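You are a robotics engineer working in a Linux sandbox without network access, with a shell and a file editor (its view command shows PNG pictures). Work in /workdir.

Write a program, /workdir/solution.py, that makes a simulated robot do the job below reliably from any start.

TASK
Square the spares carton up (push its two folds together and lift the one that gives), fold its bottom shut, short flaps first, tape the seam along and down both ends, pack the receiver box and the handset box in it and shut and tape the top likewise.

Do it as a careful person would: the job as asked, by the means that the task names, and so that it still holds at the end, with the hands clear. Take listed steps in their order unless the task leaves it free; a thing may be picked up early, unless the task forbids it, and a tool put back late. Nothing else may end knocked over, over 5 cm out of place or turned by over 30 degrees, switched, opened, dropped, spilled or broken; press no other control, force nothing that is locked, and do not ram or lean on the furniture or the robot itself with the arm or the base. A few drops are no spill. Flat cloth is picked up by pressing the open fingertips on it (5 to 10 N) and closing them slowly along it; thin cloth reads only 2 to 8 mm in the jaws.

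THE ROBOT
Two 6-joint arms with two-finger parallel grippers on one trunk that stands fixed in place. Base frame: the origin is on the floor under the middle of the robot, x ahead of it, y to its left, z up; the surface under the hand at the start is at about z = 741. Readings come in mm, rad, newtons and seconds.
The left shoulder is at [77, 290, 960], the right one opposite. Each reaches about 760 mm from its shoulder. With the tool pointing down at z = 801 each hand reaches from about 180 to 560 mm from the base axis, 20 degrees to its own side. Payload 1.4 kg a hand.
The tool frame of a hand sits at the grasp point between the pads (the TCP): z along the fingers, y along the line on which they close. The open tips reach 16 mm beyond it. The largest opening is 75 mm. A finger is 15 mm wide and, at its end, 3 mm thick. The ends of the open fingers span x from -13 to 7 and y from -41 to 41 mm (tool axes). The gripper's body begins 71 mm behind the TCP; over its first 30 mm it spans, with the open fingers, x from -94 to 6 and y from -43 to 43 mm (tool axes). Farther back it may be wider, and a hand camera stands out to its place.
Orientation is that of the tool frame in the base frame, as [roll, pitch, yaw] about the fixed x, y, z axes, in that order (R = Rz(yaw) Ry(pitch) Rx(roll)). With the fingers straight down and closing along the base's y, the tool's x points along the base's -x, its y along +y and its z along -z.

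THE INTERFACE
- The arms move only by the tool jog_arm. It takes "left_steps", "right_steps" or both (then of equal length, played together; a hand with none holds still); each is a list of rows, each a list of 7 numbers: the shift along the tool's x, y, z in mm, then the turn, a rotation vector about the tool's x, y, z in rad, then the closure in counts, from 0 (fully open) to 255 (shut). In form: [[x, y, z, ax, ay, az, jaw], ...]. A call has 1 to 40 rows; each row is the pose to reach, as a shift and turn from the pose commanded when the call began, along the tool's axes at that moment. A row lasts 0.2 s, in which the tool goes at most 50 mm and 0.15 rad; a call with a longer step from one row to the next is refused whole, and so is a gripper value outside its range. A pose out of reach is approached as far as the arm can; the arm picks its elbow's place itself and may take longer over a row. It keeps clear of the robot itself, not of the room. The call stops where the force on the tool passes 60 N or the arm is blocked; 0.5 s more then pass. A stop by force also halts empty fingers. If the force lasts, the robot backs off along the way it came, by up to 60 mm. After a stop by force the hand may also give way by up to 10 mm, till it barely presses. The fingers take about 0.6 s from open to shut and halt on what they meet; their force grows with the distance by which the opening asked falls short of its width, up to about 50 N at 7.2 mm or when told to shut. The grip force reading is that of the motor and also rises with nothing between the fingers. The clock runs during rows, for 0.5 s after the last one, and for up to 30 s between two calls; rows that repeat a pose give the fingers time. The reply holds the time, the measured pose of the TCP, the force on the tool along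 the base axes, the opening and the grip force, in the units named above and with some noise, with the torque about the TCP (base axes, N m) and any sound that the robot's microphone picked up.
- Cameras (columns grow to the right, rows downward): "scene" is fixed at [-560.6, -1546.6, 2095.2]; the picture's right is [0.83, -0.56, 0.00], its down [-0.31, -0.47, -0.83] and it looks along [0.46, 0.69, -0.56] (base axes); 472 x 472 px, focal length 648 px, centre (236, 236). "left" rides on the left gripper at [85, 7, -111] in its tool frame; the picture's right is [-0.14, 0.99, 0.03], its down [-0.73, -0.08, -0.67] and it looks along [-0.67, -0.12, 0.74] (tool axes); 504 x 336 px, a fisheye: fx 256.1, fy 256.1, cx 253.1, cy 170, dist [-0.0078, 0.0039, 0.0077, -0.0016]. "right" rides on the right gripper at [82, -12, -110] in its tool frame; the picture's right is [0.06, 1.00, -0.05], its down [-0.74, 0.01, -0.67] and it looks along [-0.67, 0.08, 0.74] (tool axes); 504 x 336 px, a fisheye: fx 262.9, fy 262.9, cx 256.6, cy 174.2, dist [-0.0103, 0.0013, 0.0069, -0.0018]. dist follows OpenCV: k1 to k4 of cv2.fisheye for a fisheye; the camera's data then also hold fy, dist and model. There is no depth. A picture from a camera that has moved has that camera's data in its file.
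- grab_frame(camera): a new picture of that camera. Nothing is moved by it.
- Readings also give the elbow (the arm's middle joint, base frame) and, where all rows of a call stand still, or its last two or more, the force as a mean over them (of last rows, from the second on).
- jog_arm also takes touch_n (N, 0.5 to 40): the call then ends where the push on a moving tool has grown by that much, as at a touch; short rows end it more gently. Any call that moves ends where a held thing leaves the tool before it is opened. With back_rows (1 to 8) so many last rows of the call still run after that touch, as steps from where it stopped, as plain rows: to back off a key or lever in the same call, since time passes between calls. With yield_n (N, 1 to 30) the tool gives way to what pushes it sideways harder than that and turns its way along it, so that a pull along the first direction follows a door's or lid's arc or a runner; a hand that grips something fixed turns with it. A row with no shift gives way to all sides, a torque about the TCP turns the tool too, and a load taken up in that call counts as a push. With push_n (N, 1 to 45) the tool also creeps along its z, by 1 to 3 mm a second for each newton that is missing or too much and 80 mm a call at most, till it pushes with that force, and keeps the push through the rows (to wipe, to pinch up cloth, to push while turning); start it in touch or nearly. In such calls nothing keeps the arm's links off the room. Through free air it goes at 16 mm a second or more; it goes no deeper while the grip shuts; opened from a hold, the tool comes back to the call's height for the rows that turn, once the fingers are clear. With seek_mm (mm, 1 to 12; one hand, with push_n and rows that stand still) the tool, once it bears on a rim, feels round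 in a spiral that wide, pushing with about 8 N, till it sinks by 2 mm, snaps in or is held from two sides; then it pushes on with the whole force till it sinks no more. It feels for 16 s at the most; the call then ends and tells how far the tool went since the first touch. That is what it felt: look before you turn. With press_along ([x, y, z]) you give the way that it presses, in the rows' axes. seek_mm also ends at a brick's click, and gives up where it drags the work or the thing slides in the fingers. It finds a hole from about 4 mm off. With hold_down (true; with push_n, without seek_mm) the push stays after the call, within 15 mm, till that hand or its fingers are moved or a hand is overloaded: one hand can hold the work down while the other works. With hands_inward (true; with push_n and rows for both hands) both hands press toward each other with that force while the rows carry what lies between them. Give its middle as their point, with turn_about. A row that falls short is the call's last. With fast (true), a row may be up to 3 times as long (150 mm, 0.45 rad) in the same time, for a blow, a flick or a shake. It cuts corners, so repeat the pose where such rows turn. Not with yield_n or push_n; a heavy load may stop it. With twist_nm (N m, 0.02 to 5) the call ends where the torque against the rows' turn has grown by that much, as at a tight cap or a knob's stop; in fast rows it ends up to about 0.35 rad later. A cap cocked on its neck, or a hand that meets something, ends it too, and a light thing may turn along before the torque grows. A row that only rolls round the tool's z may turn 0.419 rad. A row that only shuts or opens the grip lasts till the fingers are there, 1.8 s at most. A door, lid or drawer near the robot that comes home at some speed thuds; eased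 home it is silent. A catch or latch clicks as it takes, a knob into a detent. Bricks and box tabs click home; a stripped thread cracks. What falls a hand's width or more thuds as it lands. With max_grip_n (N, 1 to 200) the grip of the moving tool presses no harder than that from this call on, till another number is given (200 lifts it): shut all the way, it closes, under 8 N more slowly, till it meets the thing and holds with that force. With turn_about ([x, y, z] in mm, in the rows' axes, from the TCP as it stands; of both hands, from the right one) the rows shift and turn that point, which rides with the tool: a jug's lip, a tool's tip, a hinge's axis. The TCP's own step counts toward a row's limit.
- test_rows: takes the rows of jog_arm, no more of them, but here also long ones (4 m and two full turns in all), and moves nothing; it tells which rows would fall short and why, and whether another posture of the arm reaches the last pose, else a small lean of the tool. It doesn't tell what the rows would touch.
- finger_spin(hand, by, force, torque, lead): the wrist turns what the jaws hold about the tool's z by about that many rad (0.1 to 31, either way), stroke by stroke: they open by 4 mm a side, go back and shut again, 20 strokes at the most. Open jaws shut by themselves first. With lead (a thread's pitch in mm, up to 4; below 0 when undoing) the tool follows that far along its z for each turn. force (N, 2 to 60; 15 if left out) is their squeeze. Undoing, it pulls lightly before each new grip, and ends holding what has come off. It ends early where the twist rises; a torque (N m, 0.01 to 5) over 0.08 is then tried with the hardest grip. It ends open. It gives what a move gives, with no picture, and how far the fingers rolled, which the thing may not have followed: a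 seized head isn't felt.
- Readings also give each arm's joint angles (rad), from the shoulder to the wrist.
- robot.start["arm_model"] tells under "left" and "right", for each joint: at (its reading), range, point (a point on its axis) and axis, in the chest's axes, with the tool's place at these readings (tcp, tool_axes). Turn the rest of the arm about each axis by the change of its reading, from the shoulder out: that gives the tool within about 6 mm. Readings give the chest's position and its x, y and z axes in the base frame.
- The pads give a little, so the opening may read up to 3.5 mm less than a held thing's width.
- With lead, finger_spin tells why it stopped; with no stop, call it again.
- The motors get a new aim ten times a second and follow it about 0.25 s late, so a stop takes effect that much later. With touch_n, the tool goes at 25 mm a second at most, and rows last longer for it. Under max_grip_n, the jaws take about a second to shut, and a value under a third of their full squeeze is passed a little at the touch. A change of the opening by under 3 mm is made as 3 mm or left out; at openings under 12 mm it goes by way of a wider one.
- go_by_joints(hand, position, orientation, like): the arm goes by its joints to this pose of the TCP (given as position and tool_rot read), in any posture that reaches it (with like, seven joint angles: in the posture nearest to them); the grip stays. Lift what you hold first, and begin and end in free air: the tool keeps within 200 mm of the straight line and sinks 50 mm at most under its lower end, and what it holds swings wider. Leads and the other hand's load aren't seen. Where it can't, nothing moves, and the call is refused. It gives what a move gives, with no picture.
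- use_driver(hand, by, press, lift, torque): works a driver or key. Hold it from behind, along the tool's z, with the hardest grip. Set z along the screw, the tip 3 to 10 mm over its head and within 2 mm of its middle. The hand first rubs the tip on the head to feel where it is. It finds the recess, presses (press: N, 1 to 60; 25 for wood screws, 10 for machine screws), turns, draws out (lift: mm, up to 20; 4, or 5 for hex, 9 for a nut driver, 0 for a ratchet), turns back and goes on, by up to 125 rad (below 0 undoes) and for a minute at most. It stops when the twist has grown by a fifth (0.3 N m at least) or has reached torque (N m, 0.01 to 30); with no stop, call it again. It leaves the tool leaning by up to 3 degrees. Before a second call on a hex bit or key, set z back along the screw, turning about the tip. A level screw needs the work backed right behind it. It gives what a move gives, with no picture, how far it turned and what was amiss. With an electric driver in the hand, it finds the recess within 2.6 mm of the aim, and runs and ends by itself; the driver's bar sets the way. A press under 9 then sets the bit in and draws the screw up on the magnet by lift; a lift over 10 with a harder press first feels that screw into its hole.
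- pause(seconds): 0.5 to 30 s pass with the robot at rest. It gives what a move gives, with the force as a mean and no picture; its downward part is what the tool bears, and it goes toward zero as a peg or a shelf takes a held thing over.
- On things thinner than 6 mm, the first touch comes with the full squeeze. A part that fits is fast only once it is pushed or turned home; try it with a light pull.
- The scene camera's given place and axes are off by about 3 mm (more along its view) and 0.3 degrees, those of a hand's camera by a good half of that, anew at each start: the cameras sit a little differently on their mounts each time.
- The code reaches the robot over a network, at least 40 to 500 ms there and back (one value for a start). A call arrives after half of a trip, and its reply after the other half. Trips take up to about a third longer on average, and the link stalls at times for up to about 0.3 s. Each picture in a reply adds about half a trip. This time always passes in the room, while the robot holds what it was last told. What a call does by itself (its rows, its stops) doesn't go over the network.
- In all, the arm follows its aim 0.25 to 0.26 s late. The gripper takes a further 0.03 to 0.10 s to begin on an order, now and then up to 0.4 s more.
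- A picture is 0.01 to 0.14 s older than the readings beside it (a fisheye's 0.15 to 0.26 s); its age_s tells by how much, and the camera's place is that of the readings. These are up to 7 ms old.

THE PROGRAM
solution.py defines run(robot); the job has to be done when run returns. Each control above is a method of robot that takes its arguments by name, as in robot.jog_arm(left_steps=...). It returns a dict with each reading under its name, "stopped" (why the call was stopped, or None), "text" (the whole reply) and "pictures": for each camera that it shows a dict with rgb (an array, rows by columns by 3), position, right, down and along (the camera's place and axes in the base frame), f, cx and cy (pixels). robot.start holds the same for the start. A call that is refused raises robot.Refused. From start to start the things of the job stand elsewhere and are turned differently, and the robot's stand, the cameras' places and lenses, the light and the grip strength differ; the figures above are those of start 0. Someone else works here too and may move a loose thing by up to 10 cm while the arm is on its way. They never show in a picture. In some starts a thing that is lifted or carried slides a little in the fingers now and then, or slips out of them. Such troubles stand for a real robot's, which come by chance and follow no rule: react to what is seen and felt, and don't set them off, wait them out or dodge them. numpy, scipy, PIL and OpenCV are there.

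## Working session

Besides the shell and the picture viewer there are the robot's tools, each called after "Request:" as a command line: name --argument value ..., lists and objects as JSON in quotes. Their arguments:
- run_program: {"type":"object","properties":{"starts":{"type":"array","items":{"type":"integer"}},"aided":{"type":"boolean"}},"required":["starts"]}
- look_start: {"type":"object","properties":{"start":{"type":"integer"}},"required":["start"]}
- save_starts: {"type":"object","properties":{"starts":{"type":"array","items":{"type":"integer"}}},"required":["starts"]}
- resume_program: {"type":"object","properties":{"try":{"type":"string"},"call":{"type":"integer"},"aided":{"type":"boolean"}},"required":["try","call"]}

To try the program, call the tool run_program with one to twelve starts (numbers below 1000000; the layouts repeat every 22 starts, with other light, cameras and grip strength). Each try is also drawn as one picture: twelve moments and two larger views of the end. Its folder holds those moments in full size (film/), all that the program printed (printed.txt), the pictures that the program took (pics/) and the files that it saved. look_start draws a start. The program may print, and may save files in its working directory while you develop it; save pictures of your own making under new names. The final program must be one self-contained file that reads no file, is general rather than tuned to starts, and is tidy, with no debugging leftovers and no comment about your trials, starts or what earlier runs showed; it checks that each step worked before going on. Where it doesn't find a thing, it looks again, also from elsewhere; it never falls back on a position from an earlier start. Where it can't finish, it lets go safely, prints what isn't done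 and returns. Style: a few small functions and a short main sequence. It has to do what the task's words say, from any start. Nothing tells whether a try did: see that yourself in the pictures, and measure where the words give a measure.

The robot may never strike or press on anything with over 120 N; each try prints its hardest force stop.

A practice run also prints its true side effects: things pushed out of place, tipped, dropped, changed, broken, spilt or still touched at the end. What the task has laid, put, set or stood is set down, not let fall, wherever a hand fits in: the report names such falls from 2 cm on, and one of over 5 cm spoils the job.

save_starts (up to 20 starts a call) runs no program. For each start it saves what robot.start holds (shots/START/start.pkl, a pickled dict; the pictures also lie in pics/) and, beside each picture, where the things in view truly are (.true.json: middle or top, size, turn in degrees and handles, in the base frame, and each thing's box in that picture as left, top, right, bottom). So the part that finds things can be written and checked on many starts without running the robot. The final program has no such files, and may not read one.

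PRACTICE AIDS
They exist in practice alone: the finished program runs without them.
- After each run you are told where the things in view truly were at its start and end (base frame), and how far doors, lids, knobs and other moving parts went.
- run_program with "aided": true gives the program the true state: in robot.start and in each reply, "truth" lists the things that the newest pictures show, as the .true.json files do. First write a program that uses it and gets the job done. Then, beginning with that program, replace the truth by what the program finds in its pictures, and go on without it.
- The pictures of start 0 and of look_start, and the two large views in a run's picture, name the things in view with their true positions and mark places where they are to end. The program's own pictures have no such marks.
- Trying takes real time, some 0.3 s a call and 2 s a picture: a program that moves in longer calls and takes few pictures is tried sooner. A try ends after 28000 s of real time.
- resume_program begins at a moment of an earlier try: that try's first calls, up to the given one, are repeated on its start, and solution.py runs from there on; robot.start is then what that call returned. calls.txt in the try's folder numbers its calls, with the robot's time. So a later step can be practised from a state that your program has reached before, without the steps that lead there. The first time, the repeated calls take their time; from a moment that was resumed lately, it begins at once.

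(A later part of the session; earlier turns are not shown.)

```bash
cd /workdir && cat dev/x1.py dev/gun0.py dev/dev.py dev/build.py dev/dry.py dev/go.sh dev/last.sh
```

```text
def upright(hand,point,across):
    options=[tool_axes(-Z,s*across) for s in(1,-1)]
    return max(options,key=lambda R:hand.joints(Aim(point,R,0))[1]-abs(hand.joints(Aim(point,R,0))[0][5])/10)
def park(rig,name,to):
    L=rig.left; t=rig.robot.T[name]; c=np.array(t['centre']); c[2]=rig.table+28
    g=Aim(c,upright(L,c,heading(t['yaw']+90)),75)
    rig.swing({L:g.shifted(70*Z)}); rig.move({L:g}); rig.move({L:g.but(width=t['size'][1]-4)},rest=3)
    rig.move({L:L.aim.shifted(70*Z)})
    p=np.r_[to,c[2]]; d=Aim(p,upright(L,p,Y),L.aim.width)
    rig.swing({L:d.shifted(70*Z)}); rig.move({L:d}); rig.move({L:d.but(width=75)},rest=2); rig.move({L:L.aim.shifted(100*Z)})
def carton(rig):
    c=rig.robot.T['spares carton']; return np.r_[c['centre'][:2],rig.table],c['yaw']
def drag(rig,to,yaw):
    L,Rh=rig.left,rig.right; o,a=carton(rig)
    def on(o,a,f): return {L:tip_at(o-60*heading(a)+6*Z,pointing(a+90,10),50,-f*Z),Rh:tip_at(o+110*heading(a)+6*Z,pointing(a+90,10),50,-f*Z)}
    rig.swing({h:x.shifted(50*Z) for h,x in on(o,a,0).items()})
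    rig.move(on(o,a,0)); rig.move(on(o,a,3))
    rig.move(on(np.r_[to,rig.table],yaw,3),60)
    rig.move({h:h.aim.shifted(60*Z,push=0*Z) for h in (L,Rh)})
def square(rig):
    L,Rh=rig.left,rig.right; o,a=carton(rig); u=heading(a); look=lambda c='scene':rig.robot.grab_frame(camera=c)
    stop=tip_at(o-120*u,pointing(a,50,-90),0); push=tip_at(o+265*u,pointing(a,-8),50,at=(7,0,16))
    rig.swing({L:stop.shifted(60*Z),Rh:push.shifted(60*Z)})
    rig.move({L:stop.but(push=-2*Z),Rh:push.but(push=-2*Z)})
    rig.move({L:stop.shifted(22*u,push=-4*Z),Rh:push.shifted(-25*u,push=-1*Z)},50)
    rig.move({L:L.aim.but(push=-10*Z+12*u),Rh:Rh.aim.but(push=-12*u)},50)
    def fold(deg,tilt,f,r=140,down=8):
        t=np.radians(deg); return tip_at(o+u*(102+r*np.cos(t))+Z*(r*np.sin(t)-down),pointing(a,tilt),50,f,(7,0,16))
    rig.move({Rh:fold(15,-8,-12*u)},30)
    rig.move({Rh:fold(30,-8,-6*u,down=12),L:L.aim.but(push=-6*Z+6*u)},40)
    look()
    rig.move({Rh:fold(50,-8,-3*u,down=16),L:L.aim.but(push=-5*Z+3*u)},40)
    rig.move({Rh:[fold(70,-8,-2*u,down=20),fold(90,-8,-2*u,down=20)]},40)
    rig.move({Rh:[fold(105,-5,-2*u-1*Z,120,0),fold(120,0,-2*u-3*Z,120,0)]},40)
    look()
    rig.move({L:stop.shifted(-90*u+15*Z)},60)
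    for d in (130,140,150):
        rig.move({Rh:fold(d,0,-3*Z,120,-4)},40)
    look()
    rig.move({Rh:[fold(d,-5,0*Z,120,-4) for d in(135,120,105,90)]},50)
    rig.move({Rh:Rh.aim.shifted(60*u+20*Z)},50)
    look()
def clampR(side,a,phi,beta):
    s=1 if side=='left' else -1
    return turn(Z,a+90)@turn(Y,phi)@tool_axes(-s*Y,s*X)@turn(Y,-beta)
def clamp(rig,c,a,phi,gap,f,beta=28,w=50):
    return {h:tip_at(c-s*(102+gap)*heading(a),clampR(h.side,a,phi,beta),w,s*f*heading(a)) for h,s in((rig.left,1),(rig.right,-1))}
def standup(rig,to,a1,hd=-52):
    L=rig.left; o,a0=carton(rig); R0=pointing(hd,90,90); g=np.array([-84,0,71.]); o1=np.r_[to,rig.table]
    def at(t,z,w=0):
        k=max(0,t-10)/80; M=turn(Z,a0+k*(a1-a0)+90)@turn(Y,t); return Aim(o+k*(o1-o)+z*Z+M@g,M@R0,w)
    first=at(10,72,50).but(p=at(0,72).p)
    rig.swing({L:first.shifted(-75*heading(a0+90-20)+60*Z)})
    rig.move({L:[first.shifted(-75*heading(a0+90-20)),first]})
    rig.robot.grab_frame(camera='scene')
    rig.move({L:first.but(width=0)},rest=4)
    for t,z in((15,115),(30,140),(60,155),(90,140)): rig.move({L:at(t,z)})
    rig.robot.grab_frame(camera='scene')
    rig.move({L:at(90,120)},40)
    rig.move({L:at(90,120,50)},rest=3)
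    rig.move({L:L.aim.shifted(70*Z+50*Y)})
def gunR(d,n):
    d=heading(d); n=np.radians(n); gx=-Z*np.cos(n)+d*np.sin(n); gz=np.cross(Z,d); return np.c_[gx,np.cross(gz,gx),gz]
GR=np.array([-192,34,-3.]); GG=pointing(180,-5)
def gun(p,d,n,f=(0,0,0)): return tip_at(p,gunR(d,n)@GG,0,f,GG.T@-GR)
def true_roller(rig):
    t=rig.robot.T['blue tape gun']; c=np.array(t['centre']); h=np.array(t['handles'][0])-c
    G=rig.right.now().R@GG.T; a=unit(G@[-94,-17,0]); G=spin(np.cross(a,unit(h)))@G
    return c+G@[142,-51,0]


# ---------------- dev only ----------------
import pickle, base64, builtins, traceback
np.set_printoptions(precision=1, suppress=True, linewidth=250)
_f = open('log.txt', 'w')
def log(*a): _f.write(' '.join(map(str, a)) + '\n'); _f.flush()
def _short(n): return n.replace('spares carton', 'c').replace(' flap', '').replace(' bottom', 'B').replace(' top', 'T').replace(' wall','W').replace('c ','').replace('front','f').replace('back','b').replace('left','l').replace('right','r')
class Spy:
    def __init__(s, robot, n=0):
        s.r, s.n, s.start, s.Refused, s.rig = robot, n, robot.start, robot.Refused, None
        s.T = {t['name']: t for t in robot.start.get('truth', [])}; s.states = {}; s.rec = []
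    def __getattr__(s, name):
        def call(**kw):
            r = getattr(s.r, name)(**kw); s.n += 1
            s.T.update({t['name']: t for t in r.get('truth', [])})
            s.rec.append((s.n, name, {k: v for k, v in r.items() if k != 'pictures'}, {c: {k: v for k, v in p.items()} for c, p in r.get('pictures', {}).items()}))
            o = [f'#{s.n} {name[:4]}', kw.get('camera', r.get('time', ''))]
            if s.rig is not None:
                if 'left_position' in r:
                    s.rig.state = r
                    for h in (s.rig.left, s.rig.right):
                        if h.side + '_steps' in kw:
                            a = h.now(); o += [h.side[0].upper(), h.aim.tip.round(), 'e', a.tip - h.aim.tip, np.degrees(rotvec(a.R @ h.aim.R.T)).round(), 'w%.0f' % h.width(), 'f', h.felt()]
                s.snap()
            ex = ' | '.join(l for l in r['text'].split('\n') if not l.startswith(('time:', 'left_', 'right_', 'chest ', 'right joints allow', 'left joints allow', 'taken')))
            if ex: o += ['TEXT', ex]
            log(*o)
            t = sorted(f"{_short(t['name'])}={t['now']:.0f}" for t in r.get('truth', []) if 'now' in t and abs(t['now']) > 2 and 'back wall' not in t['name'])
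            t += [f"{t['name'][:3]}{[int(x) for x in t['centre']]}y{t.get('yaw',0):.0f}t{t.get('tilt','')}" for t in r.get('truth', []) if t['name'] in SHOW]
            if t and t != s.__dict__.get('_t'): log('        ', *t); s._t = t
            return r
        return call
    def snap(s):
        rig = s.rig; robot, state = rig.robot, rig.state
        rig.robot, rig.state = None, {k: v for k, v in state.items() if k not in ('pictures', 'truth', 'text')}
        s.states[s.n] = _dumps(rig); rig.robot, rig.state = robot, state
SHOW = ['spares carton']
import io
class _P(pickle.Pickler):
    def persistent_id(s, o):
        return o.__name__ if isinstance(o, type) and globals().get(o.__name__) is o and o.__module__ == __name__ else None
class _U(pickle.Unpickler):
    def persistent_load(s, n): return globals()[n]
def _dumps(o):
    b = io.BytesIO(); _P(b).dump(o); return b.getvalue()
def run(robot):
    spy = Spy(robot, RESUME_N)
    try:
        if RESUME:
            rig = _U(io.BytesIO(base64.b64decode(RESUME))).load(); rig.robot = spy
        else:
            rig = Rig(spy)
        spy.rig = rig
        main(rig)
    except Exception:
        log(traceback.format_exc()); builtins.print(traceback.format_exc()[-600:])
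    if spy.rig is not None: spy.snap()
    pickle.dump(spy.states, open('states.pkl', 'wb')); pickle.dump(spy.rec, open('rec.pkl', 'wb'))
#!/usr/bin/env python3
"""build.py main.py [try call]"""
import sys,pickle,base64,glob,os
os.chdir('/workdir/dev')
parts=[p for p in open('PARTS').read().split()]
src=''.join(open(p).read() for p in parts)+open('dev.py').read()
if len(sys.argv)>2:
    d=glob.glob(f'../runs/{sys.argv[2]}*')[0]; n=int(sys.argv[3])
    st=pickle.load(open(d+'/states.pkl','rb'))[n]
    src+=f'RESUME_N={n}\nRESUME={base64.b64encode(st)!r}\n'
else: src+='RESUME_N=0\nRESUME=None\n'
src+=open(sys.argv[1]).read()
compile(src,'solution.py','exec'); open('../solution.py','w').write(src)
"""dry.py [run call]: run solution.py on a fake robot to catch unreachable poses"""
import sys,pickle,glob,os,numpy as np
sys.path.insert(0,'/workdir/dev'); os.makedirs('/tmp/dry',exist_ok=True); os.chdir('/tmp/dry')
T={}; last=None
if len(sys.argv)<3:
    from cam import start,truth
    last=start(18); T=truth(18)
else:
  d=glob.glob(f'/workdir/runs/{sys.argv[1]}*')[0]; n=int(sys.argv[2])
  for k,name,r,p in pickle.load(open(d+'/rec.pkl','rb')):
    if k<=n:
        T.update({t['name']:t for t in r.get('truth',[])})
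        if 'left_position' in r: last=r
for a in sys.argv[3:]: exec(a)
last=dict(last,truth=list(T.values()),text='',stopped=None)
class Fake:
    start=last; Refused=RuntimeError
    def __getattr__(s,n): return lambda **k:last
g={'__name__':'sol'}; exec(compile(open('/workdir/solution.py').read(),'/workdir/solution.py','exec'),g); g['run'](Fake())
#!/bin/bash
# go.sh run call [dry tweaks]: build dev/m.py for a resume; spoil solution.py if the dry run fails
cd /workdir; python3 dev/build.py m.py $1 $2 || echo "fail (" > solution.py
O=$(python3 dev/dry.py "$@" 2>&1); if [ -n "$O" ]; then grep -E "line .* in|Trouble|Error" /tmp/dry/log.txt | tail -n 7; echo "$O" | tail -n 1; cp solution.py /tmp/dry/solution.py; echo "fail (" > solution.py; fi
#!/bin/bash
# last.sh nlog npics cols scale : tail of the newest run's log, sheet of its last pictures
cd /workdir; R=$(ls -d runs/* | tail -1); date; echo $R; tail -n ${1:-30} $R/log.txt | cut -c1-220 | sed 's/\. / /g; s/\.\]/]/g; s/  */ /g; s/\[ /[/g'
[ "${2:-0}" -gt 0 ] && dev/sheet.py v/a.png ${3:-3} ${4:-1} $(ls $R/pics/*.png | tail -n $2); true
```

```bash
cd /workdir && cat dev/ba.py dev/ba5.py dev/cam.py dev/layouts.py; cat dev/m.py
```

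```text
from cam import *
from geo import *
from scipy.optimize import least_squares
import sys,os,itertools
np.set_printoptions(precision=2,suppress=True,linewidth=220)
def views(run):
    V=[]; last=None
    for n,name,r,p in pickle.load(open(f'/workdir/runs/{run}/rec.pkl','rb')):
        if 'left_position' in r: last=r
        for side in('left','right'):
            if side in p:
                c=dict(p[side]); c['side']=side; c['P']=np.array(last[side+'_position']); c['R']=Rotation.from_euler('xyz',last[side+'_tool_rot']).as_matrix(); c['truth']=r.get('truth',[])
                c['q']=np.degrees(last[side+'_joint angles'])[[0,1,3,4,5,6]]-[0,0,90,0,90,0]; V.append(c)
    return V
def feats(c):
    g=cv2.cvtColor(c['rgb'],cv2.COLOR_RGB2GRAY); g=cv2.createCLAHE(2,(4,4)).apply(g)
    k,d=cv2.SIFT_create(1500,contrastThreshold=.02).detectAndCompute(g,None)
    r=ray(c,np.array([x.pt for x in k])+.25); d=np.sqrt(d/d.sum(1,keepdims=True))
    t=r@c['R']; o=c['R'].T@(c['position']-c['P']); hit=o+t*((15-o[0])/t[:,:1])
    own=(t[:,0]<0)&(hit[:,2]<8)&(abs(hit[:,1])<np.where(hit[:,2]<-58,52,8-.35*hit[:,2]))
    return r[~own],d[~own]
def matches(V):
    F=[feats(c) for c in V]; M=[]
    for i,j in itertools.combinations(range(len(V)),2):
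        S=F[i][1]@F[j][1].T; b=S.argmax(1); top=-np.partition(-S,1,axis=1)[:,:2]
        ok=(1-top[:,0]<.64*(1-top[:,1]))&(S.argmax(0)[b]==np.arange(len(b)))
        M+=[np.r_[i,j,F[i][0][a],F[j][0][b[a]]] for a in np.nonzero(ok)[0]]
    return np.array(M)
def epi(M,dR,C):
    i,j=M[:,0].astype(int),M[:,1].astype(int)
    a=np.einsum('nab,nb->na',dR[i],M[:,2:5]); b=np.einsum('nab,nb->na',dR[j],M[:,5:8]); t=C[j]-C[i]
    ta,tb=np.cross(t,a),np.cross(t,b)
    return 260*(ta*b).sum(1)/np.sqrt((ta*ta).sum(1)+(tb*tb).sum(1))
def poses(V,E):
    """E: per view tool-frame rotation (deg) about TCP and base shift"""
    R=np.array([c['R'] for c in V]); P=np.array([c['P'] for c in V]); C=np.array([c['position'] for c in V])
    dR=Rotation.from_rotvec(np.einsum('nab,nb->na',R,np.radians(E[:,:3]))).as_matrix()
    return dR,P+E[:,3:]+np.einsum('nab,nb->na',dR,C-P)
def solve(V,M,model,sig,x=None,scales=(20,8,3,1,.7)):
    x=np.zeros(len(sig)) if x is None else x; i,j=M[:,0].astype(int),M[:,1].astype(int)
    for s in scales:
      for _ in range(4):
        E=model(x); r=epi(M,*poses(V,E)); w=1/(1+(r/s)**2)**2/s**2
        JE=np.stack([(model(x+1e-3*e)-E)/1e-3 for e in np.eye(len(x))],-1); J=np.zeros((len(M),len(x)))
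        M2=M.copy(); M2[:,1]+=len(V)
        for k in range(6):
            E2=E.copy(); E2[:,k]+=1e-3
            J+=((epi(M2,*poses(V+V,np.r_[E2,E]))-r)/1e-3)[:,None]*JE[i,k]+((epi(M2,*poses(V+V,np.r_[E,E2]))-r)/1e-3)[:,None]*JE[j,k]
        x=x-np.linalg.solve(J.T@(J*w[:,None])+np.diag(1/sig**2),J.T@(w*r)+x/sig**2)
    return x,epi(M,*poses(V,model(x)))
def data(run):
    f=f'/tmp/ba_{run}.pkl'
    if not os.path.exists(f): V=views(run); pickle.dump((V,matches(V)),open(f,'wb'))
    return pickle.load(open(f,'rb'))
if __name__=='__main__':
  for run in sys.argv[1:]:
    V,M=data(run); s=np.array([c['side']=='right' for c in V]).astype(int); R=np.array([c['R'] for c in V])
    cross=s[M[:,0].astype(int)]!=s[M[:,1].astype(int)]
    def rep(n,r): print(run,n,len(r),'in1 %d in.5 %d cross %d'%((abs(r)<1).sum(),(abs(r)<.5).sum(),(abs(r[cross])<1).sum()))
    const=lambda x:np.c_[x.reshape(2,6)[s,:3],np.einsum('nab,nb->na',R,x.reshape(2,6)[s,3:])]
    x,r=solve(V,M,const,np.full(12,5.)); rep('const',r); print(x)
    def joint(x):
        E=[]
        for c,k in zip(V,s):
            p0,R0=forward(c['side'],c['q']); p,R1=forward(c['side'],c['q']+x.reshape(2,6)[k]); E.append(np.r_[np.degrees(rotvec(R0.T@R1)),p-p0])
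        return np.array(E)
    y,r=solve(V,M,joint,np.full(12,3.)); rep('joint',r); print(y)
    y,r=solve(V,M,lambda z:const(z[:12])+joint(z[12:]),np.r_[np.full(12,5.),np.full(12,2.)]); rep('both',r); print(y)
    z,r=solve(V,M,lambda z:const(y[:12])+joint(y[12:])+z.reshape(-1,6),np.tile([.5,.5,.5,2,2,2],len(V)),scales=(3,1,.7)); rep('free',r); print(z.reshape(-1,6).std(0))
    pickle.dump(const(y[:12])+joint(y[12:])+z.reshape(-1,6),open(f'/tmp/free_{run}.pkl','wb'))
from ba2 import *
def give(side, joints, point, force):
    torques = [R @ axis @ np.cross(point - p, force) for (p, R), axis in zip(links(side, joints), JOINT_AXES)]
    return np.degrees(torques / JOINT_STIFFNESS)
for run in sys.argv[1:]:
    V,M=data(run); E=pickle.load(open(f'/tmp/free_{run}.pkl','rb')); r=epi(M,*poses(V,E)); M=M[abs(r)<1][::3]
    rows=[]; prev={}
    for c in V:
        q=inverse(c['side'],c['P'],c['R'])[0]; L=links(c['side'],q); A=np.transpose([R@a for (p,R),a in zip(L,JOINT_AXES)]); B=np.transpose([np.cross(a,c['P']-p) for a,(p,R) in zip(A.T,L)])*np.pi/180
        t=give(c['side'],q,c['P']+c['R']@[-30,0,-100],-Z); sg=np.sign(q-prev.get(c['side'],q)); prev[c['side']]=q; J=np.r_[c['R'].T@A,B]; O=np.zeros((3,3))
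        rows.append(dict(s=c['side']=='right',J=J,Jt=(J*t)[:,1:],J1=J@t[:,None],Js=J*sg,Jg=(J*np.tanh(t/.05))[:,4:],I=np.r_[O,np.eye(3)],T=np.r_[O,c['R']],W=np.r_[np.eye(3),O][:,:2]))
    def fit(per,shared=()):
        J=np.array([np.hstack([r[k]*(r['s']==s) for s in(0,1) for k in per]+[r[k] for k in shared]) for r in rows])
        S=dict(J=3,B=3,Jt=2,J1=2,Js=.3,Jg=.3,I=20,T=2,W=.2)
        sig=np.hstack([[S[k]]*rows[0][k].shape[1] for k in list(per)*2+list(shared)]).astype(float)
        x,r=solve(V,M,lambda x:J@x,sig,scales=(10,2,.7)); print(run[4:],per,shared,'med %.3f'%np.median(abs(r))); n=sum(rows[0][k].shape[1] for k in per); print('   ',x[:n],x[n:2*n],'\n   ',x[2*n:])
    fit(['J','T','W'],['J1','Js']); fit(['J','T','W','I'],['J1','Js']); fit(['J','T','W','I'],['Jt','Jg','Js'])
import numpy as np, cv2, json, glob, pickle
def project(c,P):
    d=np.asarray(P,float)-np.asarray(c['position'])
    x,y,z=d@np.asarray(c['right']),d@np.asarray(c['down']),d@np.asarray(c['along'])
    if c.get('model')=='fisheye':
        r=np.hypot(x,y)+1e-9; t=np.arctan2(r,z); k=c['dist']
        s=t*(1+k[0]*t**2+k[1]*t**4+k[2]*t**6+k[3]*t**8)/r
        return np.stack([c['cx']+c['f']*x*s,c['cy']+c['fy']*y*s],-1)
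    return np.stack([c['cx']+c['f']*x/z,c['cy']+c['f']*y/z],-1)
def ray(c,uv):
    uv=np.asarray(uv,float)
    x=(uv[...,0]-c['cx'])/c['f']; y=(uv[...,1]-c['cy'])/c.get('fy',c['f']); z=np.ones_like(x)
    if c.get('model')=='fisheye':
        rd=np.hypot(x,y)+1e-9; t=rd.copy(); k=c['dist']
        for _ in range(8): t=rd/(1+k[0]*t**2+k[1]*t**4+k[2]*t**6+k[3]*t**8)
        x,y,z=x/rd*np.sin(t),y/rd*np.sin(t),np.cos(t)
    d=x[...,None]*np.asarray(c['right'])+y[...,None]*np.asarray(c['down'])+z[...,None]*np.asarray(c['along'])
    return d/np.linalg.norm(d,axis=-1,keepdims=True)
def load(png):
    c=json.load(open(png[:-4]+'.json')); c['rgb']=cv2.imread(png)[...,::-1].copy()
    for k in ('position','right','down','along'): c[k]=np.array(c[k])
    return c
def truth(i):
    T={}
    for f in glob.glob(f'/workdir/shots/{i}/pics/*.true.json'):
        for t in json.load(open(f))['things']: T[t['name']]=t
    return T
def start(i): return pickle.load(open(f'/workdir/shots/{i}/start.pkl','rb'))
def ortho(c,o,ex,ey,w,h,s):
    u,v=np.meshgrid((np.arange(w)-w/2)/s,(h/2-np.arange(h))/s)
    uv=(project(c,np.array(o)+u[...,None]*np.array(ex)+v[...,None]*np.array(ey))-0.5).astype(np.float32)
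    return cv2.remap(c['rgb'],uv[...,0],uv[...,1],cv2.INTER_CUBIC)
def save(f,rgb): cv2.imwrite(f,np.ascontiguousarray(rgb[...,::-1]))
from cam import *
from geo import *
import sys
def rect(c,yaw,a0,a1,b):
    u,v=heading(yaw)[:2],heading(yaw+90)[:2]; c=np.array(c[:2])
    return np.array([c+a0*u-b*v,c+a1*u-b*v,c+a1*u+b*v,c+a0*u+b*v])
def alltruth(i):
    T={}
    for d in glob.glob('/workdir/shots/*'):
        n=int(d.split('/')[-1])
        if n%22==i: T.update(truth(n))
    return T
if __name__=='__main__':
  ims=[]; s=0.2
  for i in range(22):
    T=alltruth(i); im=np.full((200,290,3),255,np.uint8)
    px=lambda P:np.round(np.c_[(550-P[:,1])*s,(980-P[:,0])*s]).astype(np.int32)
    for y in range(-800,501,100): cv2.line(im,*px(np.array([[0,y],[1000,y]])).tolist(),(170,170,170) if y==0 else (232,232,232))
    for x in range(0,1000,100): cv2.line(im,*px(np.array([[x,-900],[x,550]])).tolist(),(170,170,170) if x==500 else (232,232,232))
    o=[i]
    for n,col in(('spares carton',(190,130,70)),('receiver box',(0,0,200)),('handset box',(0,160,160)),('blue tape gun',(255,100,0)),('carton leaflet',(90,90,90))):
        if n not in T: continue
        t=T[n]; a,b=t['size'][0]/2,t['size'][1]/2
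        P=rect(t['centre'],t['yaw'],-100,240,120) if n=='spares carton' else rect(t['centre'],t['yaw'],-a,a,b)
        cv2.polylines(im,[px(P)],True,col); cv2.circle(im,px((P[1:2]+P[2:3])/2)[0].tolist(),2,col,-1)
        o+=[n[:3],[int(x) for x in t['centre'][:2]],int(t['yaw'])]
    print(*o)
    cv2.putText(im,str(i),(3,15),0,.5,(0,0,0)); im[:,-1]=0; im[-1]=0; ims.append(im)
  ims+=[ims[0]*0]*3
  save('../v/layouts.png',np.vstack([np.hstack(ims[i:i+5]) for i in range(0,25,5)]))
POSES= [[323.0, 246.0, 964.0, -46.0, 29.0, 7.0], [304.0, 235.0, 928.0, -60.0, 17.0, 13.0], [315.0, 299.0, 955.0, -40.0, 22.0, 30.0], [341.0, 329.0, 975.0, -55.0, 25.0, 13.0], [410.0, 250.0, 1023.0, -55.0, 31.0, 43.0], [500.0, 251.0, 1024.0, -57.0, 51.0, 22.0], [360.0, 385.0, 885.0, -64.0, 21.0, -4.0], [297.0, 440.0, 972.0, -36.0, 32.0, 19.0], [308.0, 240.0, 976.0, -55.0, 50.0, 18.0], [303.0, 351.0, 945.0, -36.0, 41.0, -12.0], [434.0, 215.0, 944.0, -61.0, 42.0, -7.0], [416.0, 248.0, 948.0, -20.0, 40.0, 14.0], [463.0, 194.0, 1021.0, -31.0, 60.0, 28.0], [394.0, 211.0, 986.0, -28.0, 38.0, 71.0], [432.0, 228.0, 947.0, -95.0, 13.0, -13.0], [322.0, 202.0, 1025.0, -15.0, 56.0, -5.0], [340.0, 182.0, 990.0, -25.0, 53.0, -37.0], [294.0, 194.0, 916.0, -70.0, 64.0, -85.0]]
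def main(rig):
    L,Rh=rig.left,rig.right; look=lambda c='scene':rig.robot.grab_frame(camera=c)
    rig.swing({L:Aim([300,330,960],pointing(0,10),0),Rh:Aim([300,-330,960],pointing(0,10),0)}); look(); look('left'); look('right')
    for x,y,z,a,p,r in POSES:
        rig.swing({L:Aim([x,y,z],pointing(a,p,r),0),Rh:Aim([x,-y,z],pointing(-a,p,-r),0)}); rig.robot.pause(seconds=.5); look('left'); look('right')
```

```bash
cd /workdir && cat dev/m_square.py dev/m_long.py dev/m_tumble.py dev/genposes.py; cat dev/tapek.py dev/coll.py; cat dev/sheet.py dev/zoom.py; cd dev && python3 layouts.py
```

```text
def main(rig):
    L,Rh=rig.left,rig.right; T=rig.robot.T; look=lambda c='scene':rig.robot.grab_frame(camera=c)
    c=T['spares carton']; a=c['yaw']; u=heading(a); o=np.array(c['centre']); o[2]=c['foot_top_z'][0]
    stop=tip_at(o-120*u,pointing(a,50,-90),0); push=tip_at(o+265*u,pointing(a,-8),50,at=(7,0,16))
    rig.swing({L:stop.shifted(60*Z),Rh:push.shifted(60*Z)})
    rig.move({L:stop.but(push=-2*Z),Rh:push.but(push=-2*Z)})
    rig.move({L:stop.shifted(22*u,push=-3*Z),Rh:push.shifted(-25*u,push=-1*Z)},50)
    rig.move({L:L.aim.but(push=-4*Z+12*u),Rh:Rh.aim.but(push=-12*u)},50)
    def fold(deg,tilt,f,r=140,down=8):
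        t=np.radians(deg); return tip_at(o+u*(102+r*np.cos(t))+Z*(r*np.sin(t)-down),pointing(a,tilt),50,f,(7,0,16))
    rig.move({Rh:fold(15,-8,-12*u)},30)
    rig.move({Rh:fold(30,-8,-6*u,down=12),L:L.aim.but(push=-4*Z+6*u)},40)
    look()
    rig.move({Rh:fold(50,-8,-3*u,down=16),L:L.aim.but(push=-3*Z+3*u)},40)
    rig.move({Rh:[fold(70,0,-2*u,down=20),fold(90,10,-2*u,down=20)]},40)
    look()
    rig.move({Rh:fold(108,25,-2*u-3*Z,down=20)},40)
    look()
    rig.move({L:stop.shifted(-70*u+15*Z)},60)
    for d in (120,130,140):
        rig.move({Rh:fold(d,25,-3*Z,down=18)},40)
    look()
    rig.move({Rh:[fold(125,25,0*Z,down=10),fold(110,20,0*Z,down=10),fold(95,15,0*Z,down=10),fold(70,10,0*Z,down=0),fold(70,10,0*Z,down=-40)]},50)
    look()
def main(rig):
    L,Rh=rig.left,rig.right; look=lambda c='scene':rig.robot.grab_frame(camera=c)
    look(); c=np.array([449,-19,904.]); a=-90; u=heading(a); v=heading(a+90)
    def at(h,deg,pitch,r=50,gap=0,f=0):
        t=np.radians(deg); s=1 if h is L else -1
        i=s*u; along=Z*np.cos(t)+i*np.sin(t); out=Z*np.sin(t)-i*np.cos(t)
        return h.eased(tip_at(c-102*i+r*along+(4+gap)*out,pointing(bearing(i),pitch),50,-f*out),2)
    c[:2]=453,-24
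    def lo(deg,r=56,gap=0,f=0,up=0):
        t=np.radians(deg); o={}
        for h,s in((L,1),(Rh,-1)):
            i=-s*v; along=Z*np.cos(t)+i*np.sin(t); out=Z*np.sin(t)-i*np.cos(t)
            o[h]=h.eased(tip_at(c+(4+up)*Z-72*i+r*along+(5+gap)*out+np.interp(deg,[10,40],[14,0])*s*u,turn(u,8 if s>0 else 0)@pointing(bearing(s*u),52),0,-f*(out+0.2*np.cos(t)*along)),4)
        return o
    for d in (45,60,75,88): rig.move(lo(d,r=50,f=7),60,rest=2)
    rig.move(lo(88,r=50,f=9),60,rest=38)
    look()
    for d in (70,40): rig.move(lo(d),40,rest=2)
    rig.move({h:h.eased(h.aim.shifted(50*Z-60*s*u)) for h,s in((L,1),(Rh,-1))})
    look()
def pivot(rig,c,a,gap,f,roll,w=0):
    L,Rh=rig.left,rig.right; u=heading(a)
    return {L:tip_at(c-(104+gap)*u,pointing(a+8,74,-roll-90),w,f*u),Rh:tip_at(c+(104+gap)*u,pointing(a+172,74,roll+90),w,-f*u)}
def main(rig):
    L,Rh=rig.left,rig.right; look=lambda c='scene':rig.robot.grab_frame(camera=c)
    Rh.offset=0*Z
    t=dict(centre=[500,-620,764],yaw=61); M=turn(Z,t['yaw']); roller=np.array(t['centre'])+M@[142,-51,0]
    g=Rh.eased(tip_at(roller,M@GG,0,at=GG.T@-GR).but(at=(0,0,0)),2)
    rig.swing({Rh:Rh.eased(g.shifted(100*Z))}); rig.move({Rh:g}); Rh.weight=0; rig.move({Rh:g.but(width=60)},rest=3); rig.move({Rh:Rh.eased(Rh.aim.shifted(100*Z))})
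    c=np.array([430,-19,735.]); a=-77; v=heading(a+90)
    rig.move({L:L.aim.shifted(150*Y)})
    P=c-52*v+118*Z
    rig.swing(pivot(rig,P,a,50,0,-45)); look()
    rig.move(pivot(rig,P,a,0,0,-45),50); rig.move(pivot(rig,P,a,0,6,-45),50)
    for k in (.25,.5,.75,1):
        rig.move(pivot(rig,P+k*52*v+min(1,2*k)*75*Z,a-13*k,0,6,-45+90*k),60)
        if k in(.5,1): look()
    a=-90; v=X
    P=c+(72+52)*Z
    rig.move(pivot(rig,P,a,0,6,45),50);rig.move(pivot(rig,P,a,0,0,45),50);rig.move(pivot(rig,P,a,30,0,45),50); look()
from tapek import *
rng=np.random.default_rng(1); P=[]
while len(P)<18:
    p=rng.uniform([280,180,880],[500,450,1050]); a=[bearing([700,-100,0]-p)+rng.uniform(-45,35),rng.uniform(-5,65),rng.uniform(-85,85)]
    R=pointing(*a); A,room=arm('left',p,R,0)
    look=R@[-.45,0,.89]
    if room>10 and A[:,1].min()>70 and A[:,2].min()>850 and plate(A)>40 and look@unit([650,-100,780]-p)>.8: P.append((p.round().tolist(),np.round(a).tolist(),inverse('left',p,R)[0]))
O=[]; q=np.array([0,10,0,70,0,0])
while P:
    i=np.argmin([np.abs(x[2]-q).max() for x in P]); x=P.pop(i); q=x[2]; O.append(x[0]+x[1])
print('POSES=',O)
from coll import *
from gunk import gunR
from scipy.spatial import cKDTree
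def tube(a,b,r,n=8):
    e=unit(b-a); p=unit(np.cross(e,[.1,.2,1])); q=np.cross(e,p)
    return np.array([c+r*(np.cos(t)*p+np.sin(t)*q) for c in np.linspace(a,b,n) for t in np.arange(8)*np.pi/4])
def arm(side,p,R,w):
    P,q,room=arm_points(side,p,R,w); L=links(side,q)
    return np.vstack([P,tube(L[1][0],L[2][0],38),tube(L[2][0],L[2][0]+L[2][1]@[60,0,60],42,3)]),room
GUN=np.array([[x,34+y,z] for x in range(-295,-160,20) for y in(-11,11) for z in(-17,17)]+[[-106+54*np.cos(t),59.5+54*np.sin(t),z] for t in np.arange(16)*np.pi/8 for z in(-29,0,29)]+[[x,y,z] for x,y in((10,0),(0,-11),(-12,26),(-40,0),(-80,0),(-120,0),(-160,20)) for z in(-29,29)])
POLE=tube(np.array([0,0,900.]),np.array([0,0,1500.]),20,30)
def dist(A,B): return cKDTree(A).query(B)[0].min()
def score(c,d,tau,hu=-10,lean=28,pitch=25,v=False):
    D=heading(d); G=pointing(180,-tau); g=np.array([-192,34,-3.]); V=heading(d-90); o=[]
    for top in (915,835):
        C=np.r_[c,top]; R=turn(D,lean)@pointing(d+180,pitch); H,hr=arm('left',C-hu*D+50*V-R@[0,0,16],R,0)
        R=pointing(d+180,33); H1,hr1=arm('left',C+60*D-R@[0,0,16],R,36)
        for i,(p,n) in enumerate([(C-135*D-45*Z,8),(C-114*D+22*Z,8),(C-20*D+12*Z,8),(C-20*D+12*Z,8),(C+40*D+12*Z,-25),(C+100*D+20*Z,-55),(C+125*D,-55),(C+114*D-45*Z,-55),(C+120*D-45*Z,-35)]):
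            R=gunR(d,n); A,r=arm('right',p+R@g,R@G,22); A=np.vstack([A,p+GUN@R.T])
            o.append([r,min(hr,hr1),dist(A,H1 if i<3 else H),dist(A,POLE),plate(A)])
    if v: print(np.array(o))
    return np.min(o,0)
if __name__=='__main__':
    res=[]
    for tau in (10,20,30):
      for d in (130,140,150,160):
        for x in (430,470,510):
          for y in (-150,-100,-50,0,50):
            s=score((x,y),d,tau); res.append((min(s[0]*2,s[1]*2,*s[2:]),tau,d,x,y,s))
    res.sort(key=lambda r:-r[0])
    for r in res[:25]: print(*r[1:])
from geo import *
np.set_printoptions(precision=1,suppress=True,linewidth=220)
def seg(a,b,n=6): return np.linspace(a,b,n)
def hand_points(w):
    P=[]
    front=[(7,16,3),(11,0,5),(14,-15,8),(20,-40,18),(20,-62,23)]
    back=[(-7,16,3),(-15,0,5),(-25,-15,7),(-46,-46,12),(-68,-58,16),(-92,-62,20)]
    for s in(1,-1):
        for e in(front,back):
            for a,b in zip(e,e[1:]):
                for k in(0,1): P+=list(seg([a[0],s*(w/2+k*a[2]),a[1]],[b[0],s*(w/2+k*b[2]),b[1]],4))
    for z in(-71,-101):
        for y in(-43,0,43): P+=list(seg([-94,y,z],[6,y,z],5))
    for z in(-125,-150,-175,-195):
        for a in range(0,360,45): P.append(np.array([-44,0,z])+31*heading(a))
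    P+=list(seg([-10,0,-122],[85,0,-122],6))
    for y in(-27,0,27): P+=[[104,y,-120],[87,y,-101],[87,y,-139],[69,y,-120]]
    return np.array(P,float)
_H={}
def arm_points(side,p,R,w=0):
    q,room=inverse(side,p,R); L=links(side,q)
    if w not in _H: _H[w]=hand_points(w)
    P=[p+_H[w]@R.T]
    o,M=L[3]
    P.append(o+np.array([np.array([74,0,z])+32*heading(a) for z in(40,92) for a in range(0,360,45)]+[np.array([36*np.cos(a),y,36*np.sin(a)]) for y in(-36,36) for a in np.arange(8)*np.pi/4])@M.T)
    o,M=L[2]
    P.append(o+np.array([[x,y,60+z] for x in range(0,240,40) for y in(-25,25) for z in(-25,25)])@M.T)
    return np.vstack(P),q,room
def boxdist(P,c,R,half):
    d=np.abs((P-c)@R)-half
    return np.linalg.norm(np.maximum(d,0),axis=-1)+np.minimum(d.max(-1),0)
def plate(P): return boxdist(P,np.array([0,0,865.]),np.eye(3),np.array([125,400,30.])).min()
#!/usr/bin/env python3
"""sheet.py out cols scale files...  (hand cams turned upright)"""
import sys
from PIL import Image, ImageDraw
out,cols,sc=sys.argv[1],int(sys.argv[2]),float(sys.argv[3]); fs=sys.argv[4:]
ims=[]
for f in fs:
    crop=None
    if '@' in f: f,c=f.split('@'); crop=tuple(map(int,c.split(',')))
    im=Image.open(f).convert('RGB')
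    if f.endswith('_left.png') or f.endswith('_right.png'): im=im.rotate(180)
    if crop: im=im.crop(crop)
    im=im.resize((int(im.width*sc),int(im.height*sc)),Image.LANCZOS)
    ImageDraw.Draw(im).text((3,3),'/'.join(f.split('/')[-3::2]),fill=(255,255,0),stroke_width=1,stroke_fill=(0,0,0))
    ims.append(im)
rows=[ims[i:i+cols] for i in range(0,len(ims),cols)]
W=Image.new('RGB',(max(sum(i.width for i in r) for r in rows),sum(max(i.height for i in r) for r in rows)))
y=0
for r in rows:
    x=0
    for i in r: W.paste(i,(x,y)); x+=i.width
    y+=max(i.height for i in r)
W.save(out)
#!/usr/bin/env python3
"""zoom.py x0 y0 x1 y1 scale cols files... -> v/a.png"""
import sys,cv2,numpy as np
x0,y0,x1,y1=map(int,sys.argv[1:5]); s=float(sys.argv[5]); c=int(sys.argv[6])
I=[cv2.resize((cv2.imread(f) if 'scene' in f else cv2.imread(f)[::-1,::-1])[y0:y1,x0:x1],None,fx=s,fy=s,interpolation=cv2.INTER_CUBIC) for f in sys.argv[7:]]
while len(I)%c: I.append(0*I[0])
cv2.imwrite('/workdir/v/a.png',np.vstack([np.hstack(I[i:i+c]) for i in range(0,len(I),c)]))
0 spa [463, -87] -50 rec [378, 126] 130 han [335, 259] -109 blu [470, -513] 56
1 spa [530, -70] -137 rec [657, 108] 4 han [475, 170] 89
2 rec [329, 79] 125 han [567, 162] -49 blu [491, -517] 31
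3 spa [496, -247] -101 rec [484, -4] -72 han [613, 5] 144
4 spa [360, -103] -82 rec [351, 235] -173 han [502, 103] 174 blu [540, -496] 19
5 spa [544, -252] -98 rec [484, -12] 19 han [663, 89] -134
6 spa [492, -257] -92 rec [612, -33] 74 han [620, 138] 0
7 spa [390, -77] -94 rec [427, 192] -82 han [577, 160] -27
8 spa [463, -204] -98 rec [382, 45] 90 han [602, -14] -68
9 spa [450, -85] -69 rec [386, 134] -41 han [598, 100] 53 blu [591, -473] -16
10 spa [491, -192] -87 rec [450, 197] -121 han [440, 0] -95
11 spa [513, -141] -122 rec [459, 185] -13 han [582, 79] 7
12 spa [524, -95] -111 rec [343, 121] 98 han [472, 122] 85
13 spa [424, -281] 25 rec [518, -39] 68 han [356, -39] -100 blu [443, -619] 30
14 spa [425, -78] -108 rec [475, 101] -59 han [638, 96] -160 blu [472, -540] 44
15 spa [449, -185] -76 rec [375, 235] 150 han [457, 122] 174
16 spa [378, -114] -26 rec [277, 82] 80 han [429, 195] -11 blu [580, -513] 46
17 spa [468, -112] -122 rec [656, 91] 177 han [401, 180] 81
18 spa [400, -87] -86 rec [541, 118] 78 han [370, 162] 178 car [798, -151] -107
19 spa [430, 17] -74 rec [424, 266] -47 han [661, 218] 143 blu [503, -358] 2
20 spa [493, -108] -78 rec [354, 100] -170 han [568, 137] -28
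21 spa [469, -154] -85 rec [401, 78] -115 han [555, 38] 174
```

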